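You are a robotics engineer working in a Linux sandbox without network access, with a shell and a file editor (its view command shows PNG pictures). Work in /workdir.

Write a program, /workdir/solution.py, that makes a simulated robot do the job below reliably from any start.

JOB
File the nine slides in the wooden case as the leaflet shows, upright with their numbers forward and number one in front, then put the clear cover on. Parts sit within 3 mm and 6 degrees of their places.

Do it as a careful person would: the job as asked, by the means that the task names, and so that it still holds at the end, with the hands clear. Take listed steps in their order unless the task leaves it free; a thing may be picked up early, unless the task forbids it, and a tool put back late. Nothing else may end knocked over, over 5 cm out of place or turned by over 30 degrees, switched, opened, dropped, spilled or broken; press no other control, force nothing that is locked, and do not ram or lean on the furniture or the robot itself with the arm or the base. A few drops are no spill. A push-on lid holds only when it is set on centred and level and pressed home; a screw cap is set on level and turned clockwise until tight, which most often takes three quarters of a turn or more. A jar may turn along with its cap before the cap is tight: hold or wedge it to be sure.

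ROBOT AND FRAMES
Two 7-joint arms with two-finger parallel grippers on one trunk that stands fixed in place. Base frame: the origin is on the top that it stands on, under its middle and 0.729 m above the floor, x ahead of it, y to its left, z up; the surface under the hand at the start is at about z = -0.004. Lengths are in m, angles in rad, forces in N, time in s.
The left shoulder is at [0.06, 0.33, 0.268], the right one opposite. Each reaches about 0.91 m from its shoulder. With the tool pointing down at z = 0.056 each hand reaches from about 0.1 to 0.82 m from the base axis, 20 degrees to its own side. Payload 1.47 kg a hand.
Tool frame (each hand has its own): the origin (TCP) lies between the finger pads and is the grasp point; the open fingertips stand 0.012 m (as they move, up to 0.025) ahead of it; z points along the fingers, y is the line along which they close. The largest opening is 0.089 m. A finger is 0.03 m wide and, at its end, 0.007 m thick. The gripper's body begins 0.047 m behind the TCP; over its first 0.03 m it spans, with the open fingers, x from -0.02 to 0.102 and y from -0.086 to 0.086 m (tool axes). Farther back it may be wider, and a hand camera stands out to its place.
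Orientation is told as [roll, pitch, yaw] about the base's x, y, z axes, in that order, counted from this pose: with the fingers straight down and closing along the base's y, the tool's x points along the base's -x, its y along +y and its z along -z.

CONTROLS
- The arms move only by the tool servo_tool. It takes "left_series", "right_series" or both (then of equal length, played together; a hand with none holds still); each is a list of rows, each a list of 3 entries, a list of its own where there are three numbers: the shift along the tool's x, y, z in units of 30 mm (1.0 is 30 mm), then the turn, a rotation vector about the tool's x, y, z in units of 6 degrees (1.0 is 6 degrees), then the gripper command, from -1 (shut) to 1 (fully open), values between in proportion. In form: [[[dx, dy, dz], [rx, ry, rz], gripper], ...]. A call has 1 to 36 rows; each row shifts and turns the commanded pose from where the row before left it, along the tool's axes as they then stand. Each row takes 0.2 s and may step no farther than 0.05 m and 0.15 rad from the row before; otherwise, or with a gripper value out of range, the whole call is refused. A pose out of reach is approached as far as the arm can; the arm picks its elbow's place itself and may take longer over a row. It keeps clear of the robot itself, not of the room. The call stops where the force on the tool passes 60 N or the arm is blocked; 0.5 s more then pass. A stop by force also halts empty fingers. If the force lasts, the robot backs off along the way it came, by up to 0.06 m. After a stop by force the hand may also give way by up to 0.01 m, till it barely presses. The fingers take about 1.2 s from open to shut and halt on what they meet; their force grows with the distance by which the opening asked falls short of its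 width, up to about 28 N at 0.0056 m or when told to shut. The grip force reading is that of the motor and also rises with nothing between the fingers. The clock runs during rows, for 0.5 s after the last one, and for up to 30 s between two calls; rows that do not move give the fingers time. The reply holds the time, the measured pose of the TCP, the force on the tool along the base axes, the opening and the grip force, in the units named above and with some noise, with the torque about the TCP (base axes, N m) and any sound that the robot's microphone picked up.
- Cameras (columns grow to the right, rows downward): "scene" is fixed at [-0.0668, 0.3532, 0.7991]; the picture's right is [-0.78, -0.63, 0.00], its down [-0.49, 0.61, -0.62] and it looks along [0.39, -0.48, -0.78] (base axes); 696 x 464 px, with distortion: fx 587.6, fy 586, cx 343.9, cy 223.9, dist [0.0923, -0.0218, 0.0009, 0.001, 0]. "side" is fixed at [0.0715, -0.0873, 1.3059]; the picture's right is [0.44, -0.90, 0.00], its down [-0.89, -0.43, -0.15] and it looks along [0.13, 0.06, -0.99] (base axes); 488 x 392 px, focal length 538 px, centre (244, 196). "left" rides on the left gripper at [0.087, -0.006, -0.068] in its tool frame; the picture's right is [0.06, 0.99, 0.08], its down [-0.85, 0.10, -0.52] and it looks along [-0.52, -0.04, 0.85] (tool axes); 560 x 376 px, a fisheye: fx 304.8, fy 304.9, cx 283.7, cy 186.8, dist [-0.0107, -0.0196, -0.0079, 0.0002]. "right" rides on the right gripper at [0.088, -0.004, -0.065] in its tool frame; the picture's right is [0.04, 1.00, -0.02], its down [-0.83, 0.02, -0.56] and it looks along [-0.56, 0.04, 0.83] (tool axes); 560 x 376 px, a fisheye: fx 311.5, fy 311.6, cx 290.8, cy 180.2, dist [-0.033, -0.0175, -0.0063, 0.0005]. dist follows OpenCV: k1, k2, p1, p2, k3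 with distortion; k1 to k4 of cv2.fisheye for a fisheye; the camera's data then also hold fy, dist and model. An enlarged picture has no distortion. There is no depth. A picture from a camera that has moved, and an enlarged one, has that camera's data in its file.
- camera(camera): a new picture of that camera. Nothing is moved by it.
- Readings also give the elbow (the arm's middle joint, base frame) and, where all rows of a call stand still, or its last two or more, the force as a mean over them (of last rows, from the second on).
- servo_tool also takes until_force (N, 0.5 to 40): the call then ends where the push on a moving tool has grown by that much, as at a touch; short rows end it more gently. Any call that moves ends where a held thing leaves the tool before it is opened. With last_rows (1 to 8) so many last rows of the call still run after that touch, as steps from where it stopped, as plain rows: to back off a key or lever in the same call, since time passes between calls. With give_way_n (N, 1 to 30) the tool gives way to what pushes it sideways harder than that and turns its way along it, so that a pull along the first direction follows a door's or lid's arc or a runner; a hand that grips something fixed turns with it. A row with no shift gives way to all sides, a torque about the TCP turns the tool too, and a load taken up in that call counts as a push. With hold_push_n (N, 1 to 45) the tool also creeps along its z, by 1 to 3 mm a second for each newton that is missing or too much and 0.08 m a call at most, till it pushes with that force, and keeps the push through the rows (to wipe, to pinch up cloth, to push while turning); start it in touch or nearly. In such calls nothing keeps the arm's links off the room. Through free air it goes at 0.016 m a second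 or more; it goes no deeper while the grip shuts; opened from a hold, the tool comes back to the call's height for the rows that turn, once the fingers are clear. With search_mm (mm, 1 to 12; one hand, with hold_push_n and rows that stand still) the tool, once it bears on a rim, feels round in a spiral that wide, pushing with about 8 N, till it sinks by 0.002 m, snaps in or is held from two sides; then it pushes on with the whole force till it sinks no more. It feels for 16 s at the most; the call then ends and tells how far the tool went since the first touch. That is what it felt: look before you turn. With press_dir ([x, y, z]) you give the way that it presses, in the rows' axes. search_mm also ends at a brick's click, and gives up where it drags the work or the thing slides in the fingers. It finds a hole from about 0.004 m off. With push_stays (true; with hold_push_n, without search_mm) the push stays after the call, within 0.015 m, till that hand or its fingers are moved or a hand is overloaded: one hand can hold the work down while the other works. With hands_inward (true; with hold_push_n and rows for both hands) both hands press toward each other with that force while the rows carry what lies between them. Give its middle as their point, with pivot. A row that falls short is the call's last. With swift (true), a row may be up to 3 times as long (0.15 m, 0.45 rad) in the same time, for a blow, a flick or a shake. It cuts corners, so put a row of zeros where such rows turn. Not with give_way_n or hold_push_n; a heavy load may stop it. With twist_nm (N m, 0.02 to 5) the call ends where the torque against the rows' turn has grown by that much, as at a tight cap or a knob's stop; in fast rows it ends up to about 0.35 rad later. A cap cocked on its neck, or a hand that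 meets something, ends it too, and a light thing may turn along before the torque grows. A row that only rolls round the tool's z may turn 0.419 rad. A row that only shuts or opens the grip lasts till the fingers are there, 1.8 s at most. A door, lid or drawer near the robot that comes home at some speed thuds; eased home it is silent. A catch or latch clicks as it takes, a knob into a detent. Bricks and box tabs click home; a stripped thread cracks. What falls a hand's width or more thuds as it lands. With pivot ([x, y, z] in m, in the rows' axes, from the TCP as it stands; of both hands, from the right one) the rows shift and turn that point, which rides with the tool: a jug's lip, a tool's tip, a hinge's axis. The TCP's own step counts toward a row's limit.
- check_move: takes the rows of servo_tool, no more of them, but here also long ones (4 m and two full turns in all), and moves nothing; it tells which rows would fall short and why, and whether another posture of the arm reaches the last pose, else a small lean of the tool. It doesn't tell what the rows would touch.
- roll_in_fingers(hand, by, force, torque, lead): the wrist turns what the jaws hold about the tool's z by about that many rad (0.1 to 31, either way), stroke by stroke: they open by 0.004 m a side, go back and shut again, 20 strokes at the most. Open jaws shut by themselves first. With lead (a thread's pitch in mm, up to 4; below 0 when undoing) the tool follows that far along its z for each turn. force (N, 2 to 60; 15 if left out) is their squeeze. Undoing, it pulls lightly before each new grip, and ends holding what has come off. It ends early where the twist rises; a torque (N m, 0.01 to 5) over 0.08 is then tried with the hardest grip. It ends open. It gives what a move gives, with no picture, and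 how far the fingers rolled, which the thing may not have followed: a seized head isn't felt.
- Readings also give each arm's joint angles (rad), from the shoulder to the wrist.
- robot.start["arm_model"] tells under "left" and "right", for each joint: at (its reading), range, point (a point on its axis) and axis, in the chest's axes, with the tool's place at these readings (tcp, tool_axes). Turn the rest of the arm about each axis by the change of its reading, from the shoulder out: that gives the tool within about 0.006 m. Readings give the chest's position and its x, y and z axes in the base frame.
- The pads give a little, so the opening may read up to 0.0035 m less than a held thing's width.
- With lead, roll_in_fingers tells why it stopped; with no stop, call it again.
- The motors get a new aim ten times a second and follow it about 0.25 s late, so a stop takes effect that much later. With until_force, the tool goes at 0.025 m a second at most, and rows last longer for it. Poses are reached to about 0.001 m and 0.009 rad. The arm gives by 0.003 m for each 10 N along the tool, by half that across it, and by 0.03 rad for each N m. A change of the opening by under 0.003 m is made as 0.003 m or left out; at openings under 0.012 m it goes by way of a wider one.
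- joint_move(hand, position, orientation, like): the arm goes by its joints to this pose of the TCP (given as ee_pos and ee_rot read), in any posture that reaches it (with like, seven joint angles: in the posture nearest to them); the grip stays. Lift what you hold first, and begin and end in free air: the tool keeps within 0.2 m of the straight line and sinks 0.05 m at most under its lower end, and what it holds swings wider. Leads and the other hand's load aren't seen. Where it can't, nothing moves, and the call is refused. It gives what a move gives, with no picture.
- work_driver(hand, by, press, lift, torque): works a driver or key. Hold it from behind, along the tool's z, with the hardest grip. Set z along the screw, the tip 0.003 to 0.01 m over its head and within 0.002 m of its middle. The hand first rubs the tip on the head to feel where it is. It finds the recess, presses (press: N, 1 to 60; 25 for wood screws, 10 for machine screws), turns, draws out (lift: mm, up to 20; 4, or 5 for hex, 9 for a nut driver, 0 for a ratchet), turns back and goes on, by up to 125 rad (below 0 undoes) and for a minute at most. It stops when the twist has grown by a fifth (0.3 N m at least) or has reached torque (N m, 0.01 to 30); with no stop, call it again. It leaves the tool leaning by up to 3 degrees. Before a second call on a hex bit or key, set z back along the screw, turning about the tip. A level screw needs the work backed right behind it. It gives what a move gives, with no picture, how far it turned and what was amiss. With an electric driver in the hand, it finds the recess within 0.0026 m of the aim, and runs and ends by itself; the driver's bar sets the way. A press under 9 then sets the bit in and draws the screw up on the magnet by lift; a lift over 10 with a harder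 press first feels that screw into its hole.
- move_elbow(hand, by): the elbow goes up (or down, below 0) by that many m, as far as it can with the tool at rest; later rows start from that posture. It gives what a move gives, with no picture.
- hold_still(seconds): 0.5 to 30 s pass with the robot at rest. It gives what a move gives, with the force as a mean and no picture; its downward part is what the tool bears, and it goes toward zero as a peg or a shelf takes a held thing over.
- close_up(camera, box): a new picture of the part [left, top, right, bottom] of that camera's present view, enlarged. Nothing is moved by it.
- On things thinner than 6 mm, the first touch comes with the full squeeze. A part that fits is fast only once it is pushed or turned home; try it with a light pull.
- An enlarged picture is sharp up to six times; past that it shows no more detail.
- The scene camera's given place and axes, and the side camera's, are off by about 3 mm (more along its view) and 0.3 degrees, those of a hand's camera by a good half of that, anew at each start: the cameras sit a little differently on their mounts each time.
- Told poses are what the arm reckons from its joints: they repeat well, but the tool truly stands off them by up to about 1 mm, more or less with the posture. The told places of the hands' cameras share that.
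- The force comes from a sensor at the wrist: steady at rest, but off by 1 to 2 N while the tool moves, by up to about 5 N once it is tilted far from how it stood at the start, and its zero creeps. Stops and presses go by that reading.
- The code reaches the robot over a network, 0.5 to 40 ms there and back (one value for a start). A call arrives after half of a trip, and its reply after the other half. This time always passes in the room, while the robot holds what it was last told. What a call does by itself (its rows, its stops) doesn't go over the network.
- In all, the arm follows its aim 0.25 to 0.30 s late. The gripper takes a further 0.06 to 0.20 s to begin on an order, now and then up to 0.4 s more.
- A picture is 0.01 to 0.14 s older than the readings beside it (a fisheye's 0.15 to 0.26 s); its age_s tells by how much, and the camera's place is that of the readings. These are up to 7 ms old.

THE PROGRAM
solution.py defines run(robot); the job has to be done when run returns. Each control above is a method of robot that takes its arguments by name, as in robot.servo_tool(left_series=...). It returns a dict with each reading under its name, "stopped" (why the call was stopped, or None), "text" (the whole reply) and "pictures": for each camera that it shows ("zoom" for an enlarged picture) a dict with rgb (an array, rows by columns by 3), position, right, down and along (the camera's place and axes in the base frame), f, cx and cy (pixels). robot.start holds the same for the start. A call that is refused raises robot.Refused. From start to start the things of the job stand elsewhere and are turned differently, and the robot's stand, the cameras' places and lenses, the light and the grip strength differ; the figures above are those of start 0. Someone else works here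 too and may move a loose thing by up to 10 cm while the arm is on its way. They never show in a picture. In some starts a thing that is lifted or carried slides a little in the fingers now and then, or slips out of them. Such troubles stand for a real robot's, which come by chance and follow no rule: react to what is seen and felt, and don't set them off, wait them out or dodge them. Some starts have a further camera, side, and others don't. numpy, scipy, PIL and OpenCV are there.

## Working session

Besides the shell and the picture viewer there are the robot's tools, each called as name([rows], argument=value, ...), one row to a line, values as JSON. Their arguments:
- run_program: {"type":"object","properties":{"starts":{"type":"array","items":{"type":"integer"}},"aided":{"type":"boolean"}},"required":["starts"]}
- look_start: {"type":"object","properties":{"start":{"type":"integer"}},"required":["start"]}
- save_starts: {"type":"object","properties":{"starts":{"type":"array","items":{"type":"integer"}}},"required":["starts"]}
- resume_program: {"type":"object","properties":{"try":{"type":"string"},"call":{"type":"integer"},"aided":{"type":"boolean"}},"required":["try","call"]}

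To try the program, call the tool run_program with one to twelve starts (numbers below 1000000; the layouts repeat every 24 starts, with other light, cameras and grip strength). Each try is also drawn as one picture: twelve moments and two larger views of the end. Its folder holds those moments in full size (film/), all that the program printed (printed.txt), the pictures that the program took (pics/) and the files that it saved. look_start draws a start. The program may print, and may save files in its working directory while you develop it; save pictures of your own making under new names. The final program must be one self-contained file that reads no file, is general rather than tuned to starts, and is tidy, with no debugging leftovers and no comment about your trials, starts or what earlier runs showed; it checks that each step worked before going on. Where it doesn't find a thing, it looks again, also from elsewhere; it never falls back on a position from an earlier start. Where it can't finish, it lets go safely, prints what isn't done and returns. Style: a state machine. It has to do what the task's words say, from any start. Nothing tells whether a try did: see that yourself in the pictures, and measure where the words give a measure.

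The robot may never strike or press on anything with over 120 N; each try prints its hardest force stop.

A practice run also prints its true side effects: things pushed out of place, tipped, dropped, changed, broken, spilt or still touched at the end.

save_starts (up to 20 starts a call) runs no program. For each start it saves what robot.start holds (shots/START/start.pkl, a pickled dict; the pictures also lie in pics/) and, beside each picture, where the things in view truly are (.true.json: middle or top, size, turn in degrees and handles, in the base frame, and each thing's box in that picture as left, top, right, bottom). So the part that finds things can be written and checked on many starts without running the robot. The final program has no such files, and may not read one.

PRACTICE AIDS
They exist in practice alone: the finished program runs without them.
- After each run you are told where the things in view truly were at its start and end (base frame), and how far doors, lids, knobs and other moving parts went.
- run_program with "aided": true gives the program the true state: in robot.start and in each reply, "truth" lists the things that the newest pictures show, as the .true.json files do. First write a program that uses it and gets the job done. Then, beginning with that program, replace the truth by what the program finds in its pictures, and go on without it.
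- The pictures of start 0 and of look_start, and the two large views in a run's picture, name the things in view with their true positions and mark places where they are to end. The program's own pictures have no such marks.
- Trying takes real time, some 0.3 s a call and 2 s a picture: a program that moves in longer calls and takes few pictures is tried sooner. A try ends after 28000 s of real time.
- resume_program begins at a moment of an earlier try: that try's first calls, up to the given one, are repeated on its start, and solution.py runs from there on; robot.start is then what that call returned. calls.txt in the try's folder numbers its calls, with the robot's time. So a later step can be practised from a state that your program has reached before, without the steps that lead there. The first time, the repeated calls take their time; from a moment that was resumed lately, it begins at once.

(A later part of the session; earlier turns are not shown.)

```bash
cd /workdir && cat src/p3_fit.py src/p4_things.py
```

```text
# ---------------------------------------------------------------- fitting outlines to pictures
# An outline is an array with one row for each sample: its point, its tangent, its outward
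# direction (all in the thing's own frame) and the kind of contrast expected there.

ANY, WOOD, DARK = range(3)


def edge(a, b, outward, kind, spacing):
    count = max(2, int(np.linalg.norm(b - a) / spacing))
    points = a + (np.arange(count)[:, None] + 0.5) / count * (b - a)
    return np.hstack([points, np.tile(np.r_[unit(b - a), outward, kind], (count, 1))])


def box_outline(low, high, eye, kind, spacing, radius=0.0):
    """The silhouette of a box with rounded edges as it is seen from eye."""
    bounds, rows = {-1: low + radius, 1: high - radius}, [np.zeros((0, 10))]
    for k in range(3):
        i, j = (k + 1) % 3, (k + 2) % 3
        for si in (-1, 1):
            for sj in (-1, 1):
                a = bounds[-1].copy()
                a[i], a[j] = bounds[si][i], bounds[sj][j]
                if (si * (eye - a)[i] > 0) != (sj * (eye - a)[j] > 0):
                    b = a.copy()
                    b[k] = bounds[1][k]
                    outward = unit(np.cross(b - a, eye - a))
                    outward *= np.sign(si * outward[i] + sj * outward[j])
                    rows.append(edge(a + radius * outward, b + radius * outward, outward, kind, spacing))
    return np.vstack(rows)


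class Trace:
    """The contrast that one view shows across each visible sample of an outline."""

    def __init__(self, view, pose, outline, offsets, blocks=()):
        rows = outline(pose.local(view.eye))
        self.view, self.offsets, self.total = view, offsets, len(rows)
        rows = rows[view.sees(pose.world(rows[:, :3]), blocks)]
        self.points, self.tangents, self.kinds = rows[:, :3], rows[:, 3:6], rows[:, 9].astype(int)
        self.pixels, along, out = (view.project(pose.world(self.points + 1e-4 * way))
                                   for way in (0, rows[:, 3:6], rows[:, 6:9]))
        tangent = unit(along - self.pixels)
        self.normals = tangent[:, ::-1] * [1, -1]
        self.normals *= np.sign(((out - self.pixels) * self.normals).sum(1))[:, None]
        self.density = view.lens.focal[0] / view.pose.local(pose.world(self.points))[:, 2]
        self.strength = np.zeros((len(rows), len(offsets)))
        if len(rows):
            centres = self.pixels[:, None] + (self.density[:, None] * offsets)[..., None] * self.normals[:, None]
            gap = (np.maximum(0.9, 0.6 * self.density * (offsets[1] - offsets[0]))[:, None] * self.normals)[:, None]
            run = (np.clip(0.5 * MM * self.density, 0.7, 3)[:, None] * tangent)[:, None]
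            inner, outer = (sum(view.at(centres + side * gap + k * run) for k in (-1, 0, 1)) / 3 for side in (-1, 1))
            step = inner - outer
            contrast = np.choose(self.kinds[:, None], [np.linalg.norm(step, axis=-1),
                                                       1.5 * (step[..., 0] - step[..., 2]), -1.7 * step.mean(-1)])
            self.strength = np.maximum(contrast, 0) / (0.5 + (inner + outer).mean(-1) / 2)

    def moves(self, pose, camera=None):
        """How far each sample moves across its edge (m) when the thing, or the camera, has this pose."""
        pixels = self.view.lens.pixels((camera or self.view.pose).local(pose.world(self.points)))
        return ((pixels - self.pixels) * self.normals).sum(1) / self.density

    def peaks(self, expected, radius):
        """Offset and weight of the best edge near the expected offset of each sample."""
        s = self.strength
        is_peak = (s[:, 1:-1] >= s[:, :-2]) & (s[:, 1:-1] > s[:, 2:])
        near = np.exp(-0.5 * ((self.offsets[1:-1] - expected[:, None]) / radius) ** 2)
        best = np.argmax(is_peak * s[:, 1:-1] * near, axis=1) + 1
        index = np.arange(len(s))
        before, peak, after = s[index, best - 1], s[index, best], s[index, best + 1]
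        fraction = np.clip(0.5 * (before - after) / (before - 2 * peak + after - 1e-9), -0.5, 0.5)
        weight = peak ** 2 / (peak ** 2 + 0.07 ** 2) * is_peak[index, best - 1]
        return self.offsets[best] + fraction * (self.offsets[1] - self.offsets[0]), weight


class Fit:
    """The pose near a guess at which an outline agrees best with the views.

    spread gives how far the guess may be off: shifts, turns (in the thing's axes) and scale.
    support is the share of the visible outline that lies on an edge, seen the share visible."""

    def __init__(self, guess, outline, views, spread, blocks=(), reach=None):
        spread = np.array(spread, float)
        self.pose, self.traces, self.support, self.supports, self.seen = guess, [], 0.0, [0.0], 0.0
        reach = reach or spread[:3].max() + 1.5 * MM
        total = np.zeros(7)
        for search, span in ((True, reach), (False, 1.5 * MM)):
            offsets = np.linspace(-span, span, 2 * int(np.clip(span / (0.15 * MM), 12, 40)) + 1)
            traces = [Trace(view, self.pose, outline, offsets, blocks) for view in views]
            self.traces = [trace for trace in traces if len(trace.points) >= 8]
            if not self.traces:
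                return
            slopes = [np.array([t.moves(self.pose.nudged(1e-3 * step)) * 1e3 for step in np.diag(spread)]).T
                      for t in self.traces]
            x = self.search(np.vstack(slopes), offsets) if search else np.zeros(7)
            x = self.refine(x, slopes, total, max(0.35 * MM, 1.5 * (offsets[1] - offsets[0])))
            self.pose, total = self.pose.nudged(x * spread), total + x
        self.seen = sum(len(t.points) for t in self.traces) / sum(t.total for t in self.traces)

    def support_of(self, chosen):
        """The support among the samples that chosen(trace) picks."""
        return float(np.concatenate([np.zeros(1)] + [t.weight[chosen(t)] for t in self.traces]).mean())

    def weakest(self, *axes):
        """The least support among the edges that run along each of these axes."""
        return min(self.support_of(lambda trace: np.abs(trace.tangents[:, axis]) > 0.7) for axis in axes)

    def search(self, slopes, offsets):
        strength = np.vstack([trace.strength for trace in self.traces])
        merit, step = strength / (strength + 0.15), offsets[1] - offsets[0]
        random, best = np.random.default_rng(0), np.zeros((1, 7))
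        rows = np.arange(len(merit))
        for width, count in ((1.0, 1500), (0.35, 800), (0.12, 500), (0.04, 300)):
            tried = best[random.integers(len(best), size=count)] + random.uniform(-width, width, (count, 7))
            tried = np.vstack([best, np.clip(tried, -1.2, 1.2)])
            slack = max(0.5, 0.1 * width * len(offsets) / 2)
            soft = ndimage.gaussian_filter1d(ndimage.maximum_filter1d(merit, 1 + 2 * int(slack / 2)), slack)
            soft[:, [0, -1]] = 0
            bins = np.clip(np.rint((tried @ slopes.T - offsets[0]) / step), 0, len(offsets) - 1).astype(int)
            score = soft[rows, bins].mean(1) - 0.004 * (tried ** 2).sum(1)
            best = tried[np.argsort(-score)[:25]]
        return best[0]

    def refine(self, x, slopes, total, radius):
        for factor in (1.6, 1.3, 1, 1):
            normal, right, agreed = np.eye(7) * 4, -(total + x) * 4, []
            for trace, slope in zip(self.traces, slopes):
                near = factor * max(radius, 0.8 / trace.density.mean())
                offset, weight = trace.peaks(slope @ x, near)
                error = offset - slope @ x
                agreed.append(weight * np.exp(-0.5 * (error / near) ** 2))
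                weighted = slope.T * agreed[-1] / near ** 2
                normal, right = normal + weighted @ slope, right + weighted @ error
                trace.found, trace.weight = offset, agreed[-1]
            x = x + np.linalg.solve(normal, right)
        self.supports = [float(weights.mean()) for weights in agreed]
        self.support = float(np.concatenate(agreed).mean())
        return x


# ---------------------------------------------------------------- the things of the job
# Sizes are nominal; the common scale of the set is measured on the case.
# Case and cover: origin under the middle, x from the front to the back.
# Slide: origin in the middle, z up, the number on the face toward -x.

NUMBERS = range(1, 10)
PITCH, FLOOR, SHOULDER, RIM = 18 * MM, 11.4 * MM, 26 * MM, 35.3 * MM
CASE_BOX = vec(-99, -46, 0) * MM, vec(99, 46, 35.3) * MM
PLINTH = vec(-99, -46, 0) * MM, vec(99, 46, 6) * MM
CASE_BODY = vec(-90.7, -35.7, 6) * MM, vec(90.7, 35.7, 26) * MM
CASE_WALLS = [(vec(-86, 20.8, 0) * MM, vec(86, 31, 35.3) * MM), (vec(81.4, -31, 0) * MM, vec(86, 31, 35.3) * MM)]
PAPER = vec(81, 20) * MM
SLIDE = vec(1.5, 25, 25) * MM
LEANING = vec(4, 26, 25) * MM
WINDOW = vec(0, -17.5, -14.5) * MM, vec(0, 17.5, 8.5) * MM
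LABEL_HEIGHT, LABEL_TYPE_SIZE = 16.3 * MM, 1.6
COVER_BOX = vec(-89, -34, 0) * MM, vec(89, 34, 43) * MM
KNOB = vec(-20, -8, 42.5) * MM, vec(20, 8, 53.8) * MM

# The digits 1 to 9 as printed on the case's floor: 28 rows of 24 dots, 0.25 mm each.
DOT = 0.25 * MM
GLYPHS = [np.unpackbits(np.frombuffer(bytes.fromhex(text), np.uint8)).reshape(28, 24).astype(np.float32) for text in (
    "00000000fc0003fc0007fc000ffc001f7c001c7c00107c00007c00007c00007c00007c00007c00007c00"
    "007c00007c00007c00007c00007c00007c00007c0000fe001ffff01ffff01ffff01fffe0000000000000",
    "00000001ff0007ff8007ffc00fefe01f83e01f03e00e01e00003e00003e00007e00007c0000fc0003f80"
    "007f0000fe0001f80003f00007e0000fc0000f80001f80001ffff01ffff01ffff01fffe0000000000000",
    "00000000ff0003ffc007ffe00fffe00f83e00f01f00f01f00001f00001e00003e0003fc0007f00007f00"
    "007fc00007e00001f00001f00001f01f01f01f81f00fc3f00fffe007ffe003ff80007e00000000000000",
    "000000001f80001f80003f80003f80007f8000ff8000f78001e78003c78003c7800787800f07800f0780"
    "1e07801c07803c07c07ffff07ffff87ffff87ffff8000fc0000780000780000780000780000000000000",
    "0000000fffe00fffe00fffe00fffc00f80000f00000f00000f00000f00000fff801fffc01fffe01fcfe0"
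    "0f03f00001f00001f00001f00001f00001f01f01f01f83e00fffe00fffc007ff8001fe00000000000000",
    "000000007f0001ff8003ffc003ffe007c3e00781c00f80000f80000f00000f0e001f3f801fffc01fffe0"
    "1fc3f01f81f01f01f00f00f00f00f00f81f00f81f007c3f007ffe003ffc001ff80007f00000000000000",
    "0000000000003fffe03fffe03fffe01fffe00003e00003c00007c0000f80000f00001f00001e00003e00"
    "007c00007c0000f80000f80000f80001f00001f00001f00003f00003e00003e00003e00003e000000000",
    "00000000000000fe0003ff8007ffc007e7e00f83f00f81f00f81f00f81f00f81f00783e007e7c003ff80"
    "01ff8007ffc00fc3e00f81f01f01f01f00f01f00f01f01f00f81f00fc3f007ffe003ffc000ff00000000",
    "000000000000007e0003ff8007ffc00fffc00fc7e00f83e01f81f01f01f01f01f01f01f01f81f00f83f0"
    "0fe7f007fff003fff001f9f00001f00001f00001e00f03e00f83e00fffc007ff8003ff0001fe00000000",
)]


def slot_x(number):
    return (number - 5) * PITCH


def slot_pose(case, number):
    return case @ Pose([slot_x(number), 0, FLOOR + SLIDE[2]])


def case_walls(case):
    return [Box(case.turned(UP * side), *wall) for side in (0, np.pi) for wall in CASE_WALLS]


def slide_box(pose, margin=0.0):
    return Box(pose, -SLIDE - margin, SLIDE + margin)


def floor_digit_outline(number):
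    ink = cv2.GaussianBlur(cv2.resize(np.pad(GLYPHS[number - 1], 2), None, fx=4, fy=4), (0, 0), 2.5)
    contours, _ = cv2.findContours((ink > 0.45).astype(np.uint8), cv2.RETR_LIST, cv2.CHAIN_APPROX_NONE)
    column, row = np.vstack(contours)[::18, 0].T
    by_row, by_column = np.gradient(ink)
    flat = np.zeros(len(row))
    outward = unit(np.c_[by_row[row, column], by_column[row, column], flat])
    points = np.c_[slot_x(number) - 5.4 * MM + (63.5 - row) * DOT / 4, (55.5 - column) * DOT / 4, flat + FLOOR]
    return np.c_[points, np.cross(UP, outward), outward, flat + DARK]


def floor_outline():
    rows = [floor_digit_outline(number) for number in NUMBERS]
    for side in (-1, 1):
        x, y = side * PAPER
        rows.append(edge(vec(-0.96 * x, y, FLOOR), vec(0.96 * x, y, FLOOR), vec(0, -side, 0), DARK, 3 * MM))
        rows.append(edge(vec(x, -0.9 * y, FLOOR), vec(x, 0.9 * y, FLOOR), vec(-side, 0, 0), WOOD, 3 * MM))
    return np.vstack(rows)


FLOOR_OUTLINE = floor_outline()


def case_blocks(case, filed):
    return case_walls(case) + [slide_box(slot_pose(case, number), 0.5 * MM) for number in filed]


def case_outline(filed):
    """Plinth, wooden body, and as much of the printed floor as lies outside the filed slides' shade."""
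    origin, floor = Pose(np.zeros(3)), FLOOR_OUTLINE
    blocks = case_blocks(origin, filed)
    for number in filed:
        floor = floor[np.abs(floor[:, 0] - slot_x(number)) > 0.7 * PITCH]

    def outline(eye):
        plinth = box_outline(*PLINTH, eye, DARK, 4 * MM)
        plinth = plinth[~Box(origin, *CASE_BODY).hides(plinth[:, :3], eye)]
        rows = np.vstack([plinth, box_outline(*CASE_BODY, eye, WOOD, 3 * MM), floor])
        return rows[~np.any([block.hides(rows[:, :3], eye) for block in blocks], axis=0)]
    return outline


def slide_rim(eye):
    return box_outline(-SLIDE, SLIDE, eye, ANY, 1.5 * MM, radius=1.15 * MM)


def slide_outline(eye):
    rows = [slide_rim(eye)]
    if abs(unit(eye)[0]) > 0.2:
        face = vec(np.sign(eye[0]) * SLIDE[0], 0, 0)
        rows.append(box_outline(WINDOW[0] + face, WINDOW[1] + face, 100 * face, ANY, 2.5 * MM))
    return np.vstack(rows)


def knob_outline(eye):
    return box_outline(*KNOB, eye, DARK, 1.2 * MM, radius=1.5 * MM)


def read_label(pose, view):
    """The number on the face that the view shows, or None."""
    side, step = np.sign(pose.local(view.eye)[0]), DOT * LABEL_TYPE_SIZE
    points = grid([side * SLIDE[0]], side * np.arange(-17.5, 18) * step, LABEL_HEIGHT - np.arange(-19.5, 20) * step)
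    patch = np.ascontiguousarray(view.colours(pose.world(points)).mean(-1).T)
    if abs(unit(pose.local(view.eye))[0]) < 0.15 or patch[8:-8, 8:-8].std() < 0.06 * patch.mean():
        return None
    scores = [cv2.matchTemplate(-patch, cv2.GaussianBlur(glyph, (0, 0), 0.9), cv2.TM_CCOEFF_NORMED).max()
              for glyph in GLYPHS]
    note('label', int(np.argmax(scores)) + 1, np.sort(scores)[:-3:-1])
    return int(np.argmax(scores)) + 1 if max(scores) > 0.8 else None


# ---------------------------------------------------------------- finding things

class Plan:
    """A level grid on which views are laid out and searched."""

    def __init__(self, centre, half, step):
        self.step = step
        self.xs, self.ys = (np.arange(c - h, c + h, step) for c, h in zip(centre, half))

    def points(self, z):
        return grid(self.xs, self.ys, [z])

    def picture(self, view, z):
        points = self.points(z)
        seen = cv2.resize(view.sees(points[::4, ::4]).astype(np.float32), points.shape[1::-1])
        return view.colours(points), (seen > 0.99).astype(np.float32)

    def mean(self, image, yaw, *rectangles):
        """Weighted means of the image over rectangles (x, y, half x, half y, weight) turned by yaw."""
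        extent = int(max(np.hypot(abs(x) + a, abs(y) + b) for x, y, a, b, _ in rectangles) / self.step) + 1
        span = np.arange(-extent, extent + 1) * self.step
        local, kernel = grid(span, span, [0]) @ turn_z(yaw), 0
        for x, y, a, b, weight in rectangles:
            inside = np.clip((vec(a, b) - np.abs(local[..., :2] - [x, y])) / self.step + 0.5, 0, 1).prod(-1)
            kernel = kernel + weight * inside / inside.sum()
        return cv2.filter2D(image.astype(np.float32), -1, kernel.astype(np.float32), borderType=cv2.BORDER_CONSTANT)

    def best(self, score_at, yaws, count, apart, z):
        """The places and yaws with the highest scores."""
        top, top_yaw = np.full((len(self.xs), len(self.ys)), -np.inf), np.zeros((len(self.xs), len(self.ys)))
        for yaw in yaws:
            score = score_at(yaw)
            top, top_yaw = np.maximum(top, score), np.where(score > top, yaw, top_yaw)
        rows, columns = np.nonzero(top == ndimage.maximum_filter(top, 1 + 2 * int(apart / self.step)))
        order = np.argsort(-top[rows, columns])[:count]
        return [(vec(self.xs[i], self.ys[j], z), top_yaw[i, j]) for i, j in zip(rows[order], columns[order])]


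def edge_map(picture, seen):
    """A function that gives, for a direction, how clearly each cell lies on an edge across it."""
    brightness = 0.5 + picture.mean(-1, keepdims=True)
    along_x, along_y = (slope * 2 / brightness for slope in np.gradient(picture, axis=(0, 1)))
    xx, xy, yy = (along_x ** 2).sum(-1), (along_x * along_y).sum(-1), (along_y ** 2).sum(-1)

    def across(yaw):
        c, s = np.cos(yaw), np.sin(yaw)
        power = np.maximum(c * c * xx + 2 * c * s * xy + s * s * yy, 0)
        return seen * power / (power + 4 * np.maximum(xx + yy - power, 0) + 0.09 ** 2)
    return across


def distinct(fits, apart):
    kept = []
    for fit in sorted(fits, key=lambda fit: -fit.support):
        if all(np.linalg.norm(fit.pose.p - other.pose.p) > apart for other in kept):
            kept.append(fit)
    return kept


def case_candidates(view, centre, half, scale):
    """Places where a wooden box stands on a dark plinth."""
    plan, slopes = Plan(centre, np.add(half, 0.1), 2 * MM), []
    for z, weights in ((0.002, (-0.6, -0.6, -0.6)), (CASE_BODY[0][2], (1.5, 0, -1.5)), (CASE_BODY[1][2], (1.5, 0, -1.5))):
        picture, seen = plan.picture(view, centre[2] + z)
        slopes.append(np.stack(np.gradient(picture @ weights), -1) * (seen / (0.5 + picture.mean(-1)))[..., None])
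    to_eye = (view.eye - plan.points(0))[..., :2]
    within = (np.abs(plan.points(0) - centre)[..., :2] < half).all(-1)

    def clear(drop):
        return cv2.dilate(np.maximum(drop, 0) / (np.abs(drop) + 0.06), np.ones((3, 3)))

    def score_at(yaw):
        sides = []
        for quarter in range(4):
            way, axis = yaw + quarter * np.pi / 2, quarter % 2
            outward = turn_z(way)[:2, 0]
            dark, near, far = (clear(-slope @ outward) for slope in slopes)
            sides.append(sum(plan.mean(image, way, (box[1][axis] * scale, 0, MM, 0.9 * box[1][1 - axis] * scale, weight))
                             for image, box, weight in ((dark, PLINTH, 0.5), (np.where(to_eye @ outward > 0, near, far), CASE_BODY, 1))))
        return np.sqrt(np.maximum(sides, 0)).sum(0) * within
    guesses = plan.best(score_at, np.radians(np.arange(-90, 90, 3)), 4, 0.015, centre[2])
    return [Pose(p, turn_z(yaw), scale) for p, yaw in guesses]


def fit_case(guess, views, filed):
    """The case near a rough guess, whichever way round it stands: the floor's digits tell that."""
    fits = []
    for half_turn in (0, np.pi):
        for scale in (0.95, 1, 1.05):
            start = guess @ Pose(np.zeros(3), turn_z(half_turn), scale)
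            fits.append(Fit(start, case_outline(filed), views, [0.009, 0.005, 0, 0, 0, 0.05, 0.03]))
    return max(fits, key=lambda fit: fit.support)


def find_standing_slides(views, centre, half, level, scale):
    """Upright slides: a top edge and two sides that show in all views alike."""
    plan, (thick, wide, high) = Plan(centre, (half, half), 1 * MM), SLIDE * scale
    tops, posts, seen_by = [], 0, 0
    for view in views:
        picture, seen = plan.picture(view, level + 2 * high - 0.4 * MM)
        tops.append(edge_map(picture, seen))
        seen_by = seen_by + seen
        beside = unit(np.cross(UP, plan.points(0) - view.eye)) * MM
        for z in np.linspace(0.5, 1.8, 5) * high + level:
            a, b = view.colours(plan.points(z) + beside), view.colours(plan.points(z) - beside)
            power = ((a - b) ** 2).sum(-1) / (0.5 + a.mean(-1)) ** 2
            posts = posts + seen * power / (power + 0.09 ** 2) / 5
    posts = ndimage.maximum_filter(posts, 3)

    def score_at(yaw):
        score = plan.mean(posts, yaw, (0, wide, MM, MM, 0.4), (0, -wide, MM, MM, 0.4))
        facing = [(plan.points(0) - view.eye) @ turn_z(yaw)[:, 0] > 0 for view in views]
        edges = [top(yaw) for top in tops]
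        for side in (-1, 1):
            image, x = sum(e * (f == (side > 0)) for e, f in zip(edges, facing)), side * thick
            score = score + plan.mean(image, yaw, (x, 0, 0.7 * MM, 0.9 * wide, 1),
                                      (x, 1.35 * wide, 0.7 * MM, 0.2 * wide, -0.3),
                                      (x, -1.35 * wide, 0.7 * MM, 0.2 * wide, -0.3))
        return score / np.maximum(seen_by, 2.4)
    guesses = plan.best(score_at, np.radians(np.arange(-90, 90, 4)), 24, 6 * MM, level + high)
    fits = [Fit(Pose(p, turn_z(yaw), scale), slide_outline, views, [0.002, 0.005, 0.002, 0, 0.02, 0.06, 0], reach=0.004)
            for p, yaw in guesses]
    return distinct([fit for fit in fits if len(fit.traces) > 1], 12 * MM)


def plain_quadrangles(plan, view, z):
    """The corners, on the plan, of four-cornered patches of one colour and of about a slide's size."""
    picture, seen = plan.picture(view, z)
    change = np.linalg.norm(np.concatenate(np.gradient(picture, axis=(0, 1)), -1), axis=-1) / (0.5 + picture.mean(-1))
    found = []
    for limit in (0.012, 0.02, 0.035, 0.06, 0.1):
        plain = cv2.morphologyEx(((change < limit) * seen).astype(np.uint8), cv2.MORPH_OPEN, np.ones((2, 2)))
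        for contour in cv2.findContours(plain, cv2.RETR_LIST, cv2.CHAIN_APPROX_SIMPLE)[0]:
            hull = cv2.convexHull(contour).astype(np.float32)
            area = cv2.contourArea(hull)
            if len(hull) < 4 or not 3e-4 < area * plan.step ** 2 < 4e-3:
                continue
            quadrangle = cv2.approxPolyN(hull, 4, ensure_convex=True).reshape(-1, 2)
            if len(quadrangle) == 4 and area > 0.88 * cv2.contourArea(quadrangle):
                points = np.c_[quadrangle[:, ::-1] * plan.step + [plan.xs[0], plan.ys[0]], np.full(4, z)]
                if all(np.linalg.norm(points[:, None] - other, axis=-1).min(1).max() > 4 * MM for other in found):
                    found.append(points)
    return found


def rough_support(pose, views, shifts):
    """How clearly a slide's rim shows in all views, for each shift of the pose."""
    run = np.linspace(-0.8, 0.8, 6) * SLIDE[1]
    rim = np.vstack([grid([0], run, [-SLIDE[2], SLIDE[2]]), grid([0], [-SLIDE[1], SLIDE[1]], run).swapaxes(0, 1)]).reshape(-1, 3)
    total = 0
    for view in views:
        inner, outer = (view.colours(pose.world(rim * size) + shifts[:, None]) for size in (0.86, 1.16))
        contrast = np.linalg.norm(inner - outer, axis=-1)
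        uneven = np.linalg.norm(inner - np.median(inner, axis=1, keepdims=True), axis=-1)
        total = total + (contrast / (contrast + 2 * uneven + 0.08)).mean(1)
    return total / len(views)


def fit_any_way_up(guess, views, spread, blocks=()):
    """A slide near the guess. Its window lies off the middle and tells which edge is the top."""
    fits = [Fit(guess.turned([quarter * np.pi / 2, 0, 0]), slide_outline, views, spread, blocks) for quarter in range(4)]
    return max(fits, key=lambda fit: fit.support)


def find_fallen_slides(views, centre, half, level, scale, blocks):
    """Slides that lie or lean in any way, by their plain square frames."""
    plan, guesses = Plan(centre, (half, half), 0.6 * MM), []
    square = np.array([[-1.0, 1, 0], [1, 1, 0], [1, -1, 0], [-1, -1, 0]]) * SLIDE[1] * scale
    for view in views:
        for points in plain_quadrangles(plan, view, level):
            rays = (points - view.eye) @ TOOL_DOWN
            _, spins, places, _ = cv2.solvePnPGeneric(square, rays[:, :2] / rays[:, 2:], np.eye(3), None, flags=cv2.SOLVEPNP_IPPE)
            for spin, place in zip(spins, places):
                pose = Pose(view.eye + TOOL_DOWN @ place.ravel(), TOOL_DOWN @ turn(spin), scale).turned([0, np.pi / 2, 0])
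                if abs(pose.p[2] - level - 0.02) < 0.08:
                    ray = pose.p - view.eye
                    shifts = (level + np.arange(-0.006, 0.075, 0.0015) - pose.p[2])[:, None] * ray / ray[2]
                    support = rough_support(pose, views, shifts)
                    guesses.append((support.max(), pose.shifted(shifts[support.argmax()])))
    guesses.sort(key=lambda guess: -guess[0])
    fits = [Fit(pose, slide_rim, views, [0.004, 0.004, 0.004, 0.08, 0.2, 0.2, 0], blocks) for _, pose in guesses[:40]]
    fits = distinct([fit for fit in fits if len(fit.traces) > 1 and fit.support > 0.4], 12 * MM)
    return [fit_any_way_up(fit.pose, views, [0.002, 0.002, 0.002, 0.04, 0.08, 0.08, 0], blocks) for fit in fits]


def find_cover(views, centre, half, level, scale):
    """The clear cover, by its dark knob."""
    plan = Plan(centre, (half, half), 1.5 * MM)
    laid = [plan.picture(view, level + KNOB[1][2] * scale) for view in views]
    light = np.log(np.max([picture.max(-1) * seen for picture, seen in laid], axis=0) + 0.1)
    light[sum(seen for _, seen in laid) < 2] = np.median(light)
    x, y, _ = KNOB[1] * scale

    def score_at(yaw):
        sides = [(0, y + 0.005, x, 0.003), (0, -y - 0.005, x, 0.003), (x + 0.005, 0, 0.003, y), (-x - 0.005, 0, 0.003, y)]
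        return np.min([plan.mean(light, yaw, (0, 0, x - MM, y - MM, -1), (*side, 1)) for side in sides], axis=0)
    guesses = plan.best(score_at, np.radians(np.arange(-90, 90, 7.5)), 5, 0.015, level)
    fits = [Fit(Pose(p, turn_z(yaw), scale), knob_outline, views, [0.004, 0.003, 0.005, 0, 0, 0.12, 0]) for p, yaw in guesses]
    return max(fits, key=lambda fit: fit.support * (len(fit.traces) > 1))


def calibrate_camera(case, fits, with_scale):
    """The case's pose and the error of the camera's mount that explain the fits from all sides."""
    traces = [fit.traces[0] for fit in fits]
    free = vec(1, 1, 1, 0, 0, 1, with_scale)

    def residuals(x):
        pose, mount, wobble = case.nudged(x[:7] * free), np.r_[x[7:13], 0], x[13:].reshape(-1, 3)
        errors = [(t.moves(pose, t.view.told.nudged(mount).shifted(w)) - t.found) * np.sqrt(t.weight) / (0.5 * MM)
                  for t, w in zip(traces, wobble)]
        return np.concatenate([*errors, x[:7] / 0.1, x[7:10] / (2 * MM), x[10:13] / 0.003, x[13:] / (0.2 * MM)])
    x = least_squares(residuals, np.zeros(13 + 3 * len(traces)), x_scale=MM, max_nfev=15).x
    return case.nudged(x[:7] * free), Pose(np.zeros(3)).nudged(np.r_[x[7:13], 0]), np.abs(x[13:]).max()
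```

```bash
cd /workdir && cat src/p5_arm.py src/p6_grip.py devhooks.py
```

```text
# ---------------------------------------------------------------- arms

class Trouble(Exception):
    """A step did not work."""


class Link:
    """The robot and its newest readings."""

    def __init__(self, robot):
        self.robot, self.readings, self.at_rest = robot, robot.start, True

    def call(self, control, **arguments):
        try:
            reply = getattr(self.robot, control)(**arguments)
        except self.robot.Refused as refusal:
            raise Trouble(f"{control} was refused: {refusal}")
        if "left_ee_pos" in reply:
            self.readings, self.at_rest = reply, control == "hold_still"
        return reply

    def rest(self):
        """Pictures lag behind the readings, so the arms must have stood for a moment."""
        if not self.at_rest:
            self.call("hold_still", seconds=0.5)


class Arm:
    FULL_OPENING = 0.0888
    SIGHT = 0.34          # angle from the tool's z to the middle of the camera's free field

    def __init__(self, link, name):
        self.link, self.name = link, name
        self.side = 1 if name == "left" else -1
        start = link.robot.start
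        self.model = {key: np.array(value, float) for key, value in start["arm_model"][name].items()}
        self.chest = Pose(start["chest position"], np.array(start["chest axes"], float).T)
        self.shoulder = self.chest.world(self.model["point"][0])
        self.opening = self.FULL_OPENING
        picture = link.call("camera", camera=name)["pictures"][name]
        self.lens = Lens(picture)
        self.mount = self.pose.inverse() @ camera_pose(picture)
        self.correction = Pose(np.zeros(3))
        self.home = Pose([0.44, 0.32 * self.side, 0.42], tool_axes(self.side * np.pi / 2))

    def read(self, key):
        return np.array(self.link.readings[f"{self.name}_{key}"], float)

    @property
    def pose(self):
        return Pose(self.read("ee_pos"), Rotation.from_euler("xyz", self.read("ee_rot")).as_matrix() @ TOOL_DOWN)

    @property
    def joints(self):
        return self.read("joint angles")

    @property
    def width(self):
        return float(self.read("grip_width"))

    @property
    def force(self):
        return self.read("wrist_force")

    @property
    def parked(self):
        return np.linalg.norm(self.pose.p - self.home.p) < 0.03

    # kinematics

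    def azimuth(self, point):
        return np.arctan2(point[1] - self.shoulder[1], point[0] - self.shoulder[0])

    def forward(self, joints):
        """The tool's pose, and a point and the axis of each joint."""
        frame, points, axes = self.chest, [], []
        for point, axis, change in zip(self.model["point"], self.model["axis"], joints - self.model["at"]):
            points.append(frame.world(point))
            axes.append(frame.R @ axis)
            R = turn(unit(axis) * change)
            frame = frame @ Pose(point - R @ point, R)
        return frame @ Pose(self.model["tcp"], self.model["tool_axes"].T), np.array(points), np.array(axes)

    def lean(self, joints):
        """How far the elbow stands beside the upright plane through shoulder and wrist."""
        points = self.forward(joints)[1]
        return unit(np.cross(UP, points[4] - self.shoulder)) @ (points[3] - self.shoulder)

    def solve(self, goal):
        """Joint angles that reach the pose with the elbow high, or None."""
        low, high = self.model["range"].T + [[0.06], [-0.06]]
        low[2:6], high[2:5] = (-1.2, 0.62, -1.5, 0.15), (1.2, high[3] + 0.03, 1.5)
        azimuth = self.azimuth(goal.world([0, 0, -0.2]))
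        twist = wrap(self.side * (yaw_of(goal) - azimuth) - np.pi)
        for q7 in (twist, -np.sign(twist) * 2.9):
            q = np.clip([-self.side * azimuth, -0.2, 0, 2.2, 0, 1.1, q7], low, high)
            for step in range(40):
                tool, points, axes = self.forward(q)
                beside = unit(np.cross(UP, points[4] - self.shoulder))
                pull = 0.3 if step < 20 else 0.0
                elbow = np.cross(axes, points[3] - points) @ beside * (np.arange(7) < 3)
                jacobian = np.vstack([np.cross(axes, tool.p - points).T, 0.3 * axes.T, pull * elbow])
                error = np.r_[goal.p - tool.p, 0.3 * cv2.Rodrigues(goal.R @ tool.R.T)[0].ravel(),
                              -pull * beside @ (points[3] - self.shoulder)]
                if np.abs(error[:6]).max() < 1 * MM and abs(error[6]) < 3 * MM:
                    break
                free = np.ones(7)
                for _ in range(2):
                    part = jacobian * free
                    change = part.T @ np.linalg.solve(part @ part.T + 1e-4 * np.eye(7), error)
                    free = ~(((q <= low) & (change < 0)) | ((q >= high) & (change > 0)))
                q = np.clip(q + change * min(1, 0.5 / (np.abs(change).max() + 1e-9)), low, high)
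            else:
                continue
            if abs(self.lean(q)) < 0.16:
                return q
        return None

    def reaches(self, *goals):
        return all(self.solve(goal) is not None for goal in goals)

    # motion

    def servo(self, steps, **options):
        """Plays steps given in the tool's own frame. Returns whether a touch that was asked for ended them."""
        grip = float(np.clip(2 * self.opening / self.FULL_OPENING - 1, -1, 1))
        rows = [[(step.p / 0.03).tolist(), (rotvec_of(step.R) / np.radians(6)).tolist(), grip] for step in steps]
        for first in range(0, len(rows), 36):
            reply = self.link.call("servo_tool", **{f"{self.name}_series": rows[first:first + 36]}, **options)
            if reply["stopped"] and "until_force" not in options:
                raise Trouble(reply["stopped"])
            if reply["stopped"]:
                return True
        return False

    def glide(self, *goals, stride=0.035, **options):
        """Goes through the poses in straight lines."""
        steps, last = [], self.pose
        for goal in goals:
            start, spin = last, rotvec_of(goal.R @ last.R.T)
            count = int(max(np.linalg.norm(goal.p - start.p) / stride, np.linalg.norm(spin) / 0.14)) + 1
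            for t in np.arange(1, count + 1) / count:
                pose = Pose(start.p + t * (goal.p - start.p), turn(t * spin) @ start.R)
                steps.append(last.inverse() @ pose)
                last = pose
        return self.servo(steps, **options)

    def move_to(self, point, stride=0.012):
        """Goes to the point without turning, which is more exact than a move that also turns."""
        self.glide(Pose(point, self.pose.R), stride=stride)

    def feel_to(self, point, force=5, stride=0.004):
        """Goes toward the point until it touches. Returns how far short of the point it ends."""
        for _ in range(2):
            if not self.glide(Pose(point, self.pose.R), stride=stride, until_force=force):
                return 0.0
            stride = 0.002
        return np.linalg.norm(point - self.pose.p)

    def back_off(self, distance):
        self.move_to(self.pose.world([0, 0, -distance]))

    def set_opening(self, opening):
        self.opening = opening
        self.servo([Pose(np.zeros(3))] * 2)

    def swing(self, goal, joints):
        angles = Rotation.from_matrix(goal.R @ TOOL_DOWN).as_euler("xyz")
        reply = self.link.call("joint_move", hand=self.name, position=goal.p.tolist(),
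                               orientation=angles.tolist(), like=joints.tolist())
        if reply["stopped"]:
            raise Trouble(reply["stopped"])

    def upright(self, point, twist):
        """The pose at the point with the fingers down and the last joint at about this angle."""
        return Pose(point, tool_axes(self.azimuth(point) + self.side * (np.clip(twist, -2.7, 2.7) + np.pi)))

    def travel(self, goal, height, middle):
        """Goes to the pose, no lower than height on the way. Long turns of the wrist are made
        by the joints and near the middle of the work, which keeps elbow and camera off the room."""
        joints = self.solve(goal)
        if joints is None:
            raise Trouble(f"the {self.name} hand cannot reach {goal.p.round(3)}")
        start, end = (pose.at_height(max(height, pose.p[2])) for pose in (self.pose, goal))
        if abs(joints[6] - self.joints[6]) > 1.7 or abs(self.lean(self.joints)) > 0.1:
            places = sorted(np.linspace(start.p, end.p, 9), key=lambda p: np.linalg.norm((p - middle)[:2]))
            for x, y, z in places:
                point = vec(min(x, middle[0] + 0.03), y, max(z, middle[2] + 0.14))
                after = self.upright(point, joints[6])
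                posture = self.solve(after)
                if posture is not None:
                    self.glide(start, self.upright(point, self.joints[6]))
                    self.swing(after, posture)
                    start = after
                    break
        self.glide(start, end, goal)

    def park(self):
        if not self.parked:
            self.glide(self.pose.at_height(max(0.34, self.pose.p[2])), stride=0.045)
            self.swing(self.home, self.solve(self.home))

    # seeing

    def viewpoint(self, eye, target, yaw):
        """The tool pose of this yaw whose camera is at eye and sees target clear of the fingers."""
        way = turn_z(yaw).T @ (target - eye)
        R = tool_axes(yaw, self.SIGHT - np.arctan2(way[0], -way[2]))
        return Pose(eye - R @ self.mount.p, R)

    def look(self, points=None):
        """A picture from the hand's camera, enlarged to the points if any are given."""
        self.link.rest()
        if points is None:
            picture = self.link.call("camera", camera=self.name)["pictures"][self.name]
        else:
            pixels = self.lens.pixels((self.pose @ self.mount @ self.correction).local(points))
            low = np.clip(pixels.min(0) - 6, 0, self.lens.size - 40)
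            high = np.clip(pixels.max(0) + 6, low + 40, self.lens.size)
            box = [int(v) for v in (*low, *high)]
            picture = self.link.call("close_up", camera=self.name, box=box)["pictures"]["zoom"]
        return View(picture, self.correction, finger_boxes(self.pose, self.width, 2.5 * MM))


# ---------------------------------------------------------------- grips

class Grip:
    """A way to hold a thing: the pose of the fingertips in its frame and the width between them."""

    def __init__(self, tips, width, cost, play=9 * MM):
        self.tool = tips @ Pose([0, 0, -fingertip(width)])
        self.width, self.opening, self.cost = width, width + play, cost

    def on(self, pose):
        return pose.rigid() @ self.tool

    def thing(self, tool, scale):
        return tool @ self.tool.inverse() @ Pose(np.zeros(3), scale=scale)


def slide_grips(scale):
    """Grips on the faces from each edge, and grips across two edges from many angles."""
    thick, half, _ = SLIDE * scale
    grips = []
    for quarter, camera in itertools.product(range(4), (0, np.pi)):
        rolled = Pose(np.zeros(3), turn([quarter * np.pi / 2, 0, 0]))
        for depth, offset in itertools.product((18, 11, 6), (0, -12, 12, -24, 24)):
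            tips = Pose([0, offset * MM, half - depth * MM], tool_axes(camera + np.pi / 2))
            grips.append(Grip(rolled @ tips, 2 * thick, 0.04 * (18 - depth) + 0.015 * abs(offset)))
        for angle, offset in itertools.product((0, -30, 30, -75, 75, -90, 90), (0, -8, 8, -16, 16, -24, 24)):
            steep = abs(angle) < 45
            if abs(offset) < 10 or not steep:
                tips = Pose(UP * steep * 10 * MM, turn([0, np.radians(angle), 0]) @ tool_axes(camera))
                grips.append(Grip(rolled @ tips @ Pose([offset * MM, 0, MM]), 2 * half, 0.6 + 0.01 * abs(offset)))
    return grips


def knob_grips(scale):
    height = UP * (COVER_BOX[1][2] * scale + 1.5 * MM)
    return [Grip(Pose(height, tool_axes(quarter * np.pi / 2)), 2 * KNOB[1][1 - quarter % 2] * scale,
                 (0, 0.6, 0.1, 0.6)[quarter], play=14 * MM) for quarter in range(4)]


@functools.cache
def hand_points(opening):
    boxes = hand_boxes(Pose(np.zeros(3)), opening)
    return np.vstack([box.points(3 * MM if index < 4 else 12 * MM) for index, box in enumerate(boxes)])


def clearance(tool, opening, obstacles):
    points = tool.world(hand_points(opening))
    return min(box.distance(points).min() for box in obstacles)


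def case_solids(case):
    """The case as an obstacle. Its tops are set low, since a guarded touch from above does no harm."""
    low = case.shifted(-UP * 2.5 * MM)
    sides = [Box(low.turned(UP * side), CASE_BODY[0] * [1, -0.8, 0], CASE_BODY[1]) for side in (0, np.pi)]
    return case_walls(low) + sides + [Box(low, *PLINTH), Box(low, CASE_BODY[0], vec(*CASE_BODY[1][:2], FLOOR))]


def meeting_poses(giver, given, taken, middle):
    """Poses of a slide in the air at which each hand comes from its own side and from above."""
    a, b = given.tool.R[:, 2], taken.tool.R[:, 2]
    if a @ b < -0.9:
        return
    across, up = unit(b - a) * giver.side, -unit(a + b)
    level = np.array([np.cross(across, up), across, up])
    for height, x, yaw, roll in itertools.product((0.13, 0.2), (0.33, 0.38), (0, 0.4, -0.4), (0, 0.25, -0.25)):
        yield Pose([x, np.clip(middle[1], -0.05, 0.1), middle[2] + height], turn_z(yaw) @ turn([roll, 0, 0]) @ level)

# ======== development hooks ========
import pickle as _pickle, time as _time, io as _io
np.set_printoptions(suppress=True, linewidth=220, precision=2)
DEV = {'log': [], 'tag': '', 'truth': {}, 'text': [], 'n': 0, 'arms': {}}
def note(*a):
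    s = _io.StringIO(); print(*[round(x, 3) if isinstance(x, float) else [round(y, 2) for y in x] if isinstance(x, list) and x and isinstance(x[0], float) else x for x in a], file=s); DEV['text'].append('[%d] ' % DEV['n'] + s.getvalue())
_call = Link.call
def _logged_call(self, control, **kw):
    DEV['n'] += 1
    try:
        r = _call(self, control, **kw)
    except Trouble as e:
        note('REFUSED', e); raise
    for t in r.get('truth') or []: DEV['truth'][t['name']] = dict(t, n=DEV['n'])
    if r.get('stopped'): note('   stopped:', control, r['stopped'])
    for line in r['text'].split('\n'):
        if any(w in line.lower() for w in ('sound', 'heard', 'thud', 'click', 'short', 'slid')): note('   text:', line)
    if control in ('camera', 'close_up'):
        h = kw['camera']; pic = r['pictures']['zoom' if control == 'close_up' else h]
        rec = {k: v for k, v in pic.items() if k != 'rgb'}
        rec['jpg'] = cv2.imencode('.jpg', pic['rgb'][..., ::-1], [cv2.IMWRITE_JPEG_QUALITY, 98, cv2.IMWRITE_JPEG_SAMPLING_FACTOR, cv2.IMWRITE_JPEG_SAMPLING_FACTOR_444])[1]
        arm = DEV['arms'].get(h)
        DEV['log'].append(dict(n=DEV['n'], tag=DEV['tag'], hand=h, pic=rec, truth=dict(DEV['truth']),
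                               corr=(arm.correction.p, arm.correction.R) if arm else None,
                               read={k: v for k, v in self.readings.items() if k.startswith(('left_', 'right_', 'clock'))}))
    return r
Link.call = _logged_call
_arm_init = Arm.__init__
def _init(self, link, name):
    _arm_init(self, link, name); DEV['arms'][name] = self
Arm.__init__ = _init
def dev_start(robot):
    DEV.update(log=[], tag='', truth={t['name']: dict(t, n=0) for t in robot.start.get('truth') or []}, text=[], n=0, arms={})
def dev_save():
    _pickle.dump(DEV['log'], open('log.pkl', 'wb')); open('notes.txt', 'w').write(''.join(DEV['text']))
NAMES = 'red yellow blue white green orange black pink teal'.split()
def _fmt(p, yaw): return '(%.1f %.1f %.1f | %.1f)' % (*(np.array(p) * 1e3), np.degrees(yaw))
def true_case_pose(T):
    t = T['wooden slide case']; s = max(t['size'][:2]) / 0.198
    return Pose([*t['centre'][:2], (t['foot_top_z'][0] + t['centre'][2] - 0.018 * s + t['foot_top_z'][1] - 0.036 * s) / 3], turn_z(np.radians(t['yaw'] + 90)), s)
def dev_case(pose):
    if 'wooden slide case' not in DEV['truth']: return _fmt(pose.p, pose.yaw)
    c = true_case_pose(DEV['truth']); return 'err' + _fmt(pose.p - c.p, wrap(pose.yaw - c.yaw)) + ' s %.4f/%.4f' % (pose.scale, c.scale)
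def dev_slide(pose):
    T = {n: t for n, t in DEV['truth'].items() if n.endswith('lecture slide')}
    if not T: return _fmt(pose.p, pose.yaw)
    n = min(T, key=lambda n: np.linalg.norm(T[n]['centre'] - pose.p)); t = T[n]
    return n.split()[0] + _fmt(pose.p - t['centre'], wrap(pose.yaw - np.radians(t['yaw'] + 90))) + (' tilt %.0f/%s' % (np.degrees(np.arccos(pose.R[2, 2])), t['tilt']) if t['tilt'] > 1 or pose.R[2, 2] < 0.9996 else '')
def dev_cover(pose):
    t = DEV['truth'].get('clear slide cover')
    if not t: return _fmt(pose.p, pose.yaw)
    return 'err' + _fmt(pose.world([0, 0, 0.0269]) - t['centre'], wrap(2 * (pose.yaw - np.radians(t['yaw'] + 90))) / 2) + ' tilt %.1f/%s' % (np.degrees(np.arccos(min(1, pose.R[2, 2]))), t['tilt'])
def dev_held(job, tag):
    a = job.arm; pose = job.grip.thing(a.pose, job.case.scale)
    note('held', tag, 'w %.4f' % a.width, (dev_cover if job.thing is job.cover else dev_slide)(pose))
DEV_LIMIT = 1100
_print = print
def print(*a, **k):
    if 'file' not in k: note('PRINT', *a); a = [' '.join(map(str, a))[:110]]
    _print(*a, **k)
def _wrap_state(name):
    f = getattr(Job, name)
    def g(self, *a, **k):
        DEV['tag'] = name; note('== %s  t=%.0f' % (name, self.link.readings['clock']), self.arm.name, *a)
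        if DEV['n'] > DEV_LIMIT and name != 'finish': raise RuntimeError('too many calls')
        return f(self, *a, **k)
    g.__name__ = name; setattr(Job, name, g)
for _n in ('find_case', 'calibrate', 'survey', 'read_slide', 'take_slide', 'hand_over', 'insert_slide', 'check_slide', 'take_cover', 'put_cover', 'check_cover', 'recover', 'finish'): _wrap_state(_n)
def run(robot):
    import traceback
    dev_start(robot); job = None
    try:
        job = Job(robot); job.run()
    except Exception as e:
        note(traceback.format_exc()); print('EXC', repr(e)[:200])
        try:
            DEV['tag'] = 'after'; job.link.call('hold_still', seconds=1.0); job.arm.look(); job.arm.opening = 0.0888; job.arm.shift(UP * 0.1); job.arm.look(); job.link.call('camera', camera='scene')
            for n, t in DEV['truth'].items():
                if 'slide' in n and t['tilt'] > 4: note(t)
        except Exception as e: note(e)
    finally:
        dev_save(); print('filed', job and job.filed, 'covered', job and job.covered, 'calls', DEV['n'])
```

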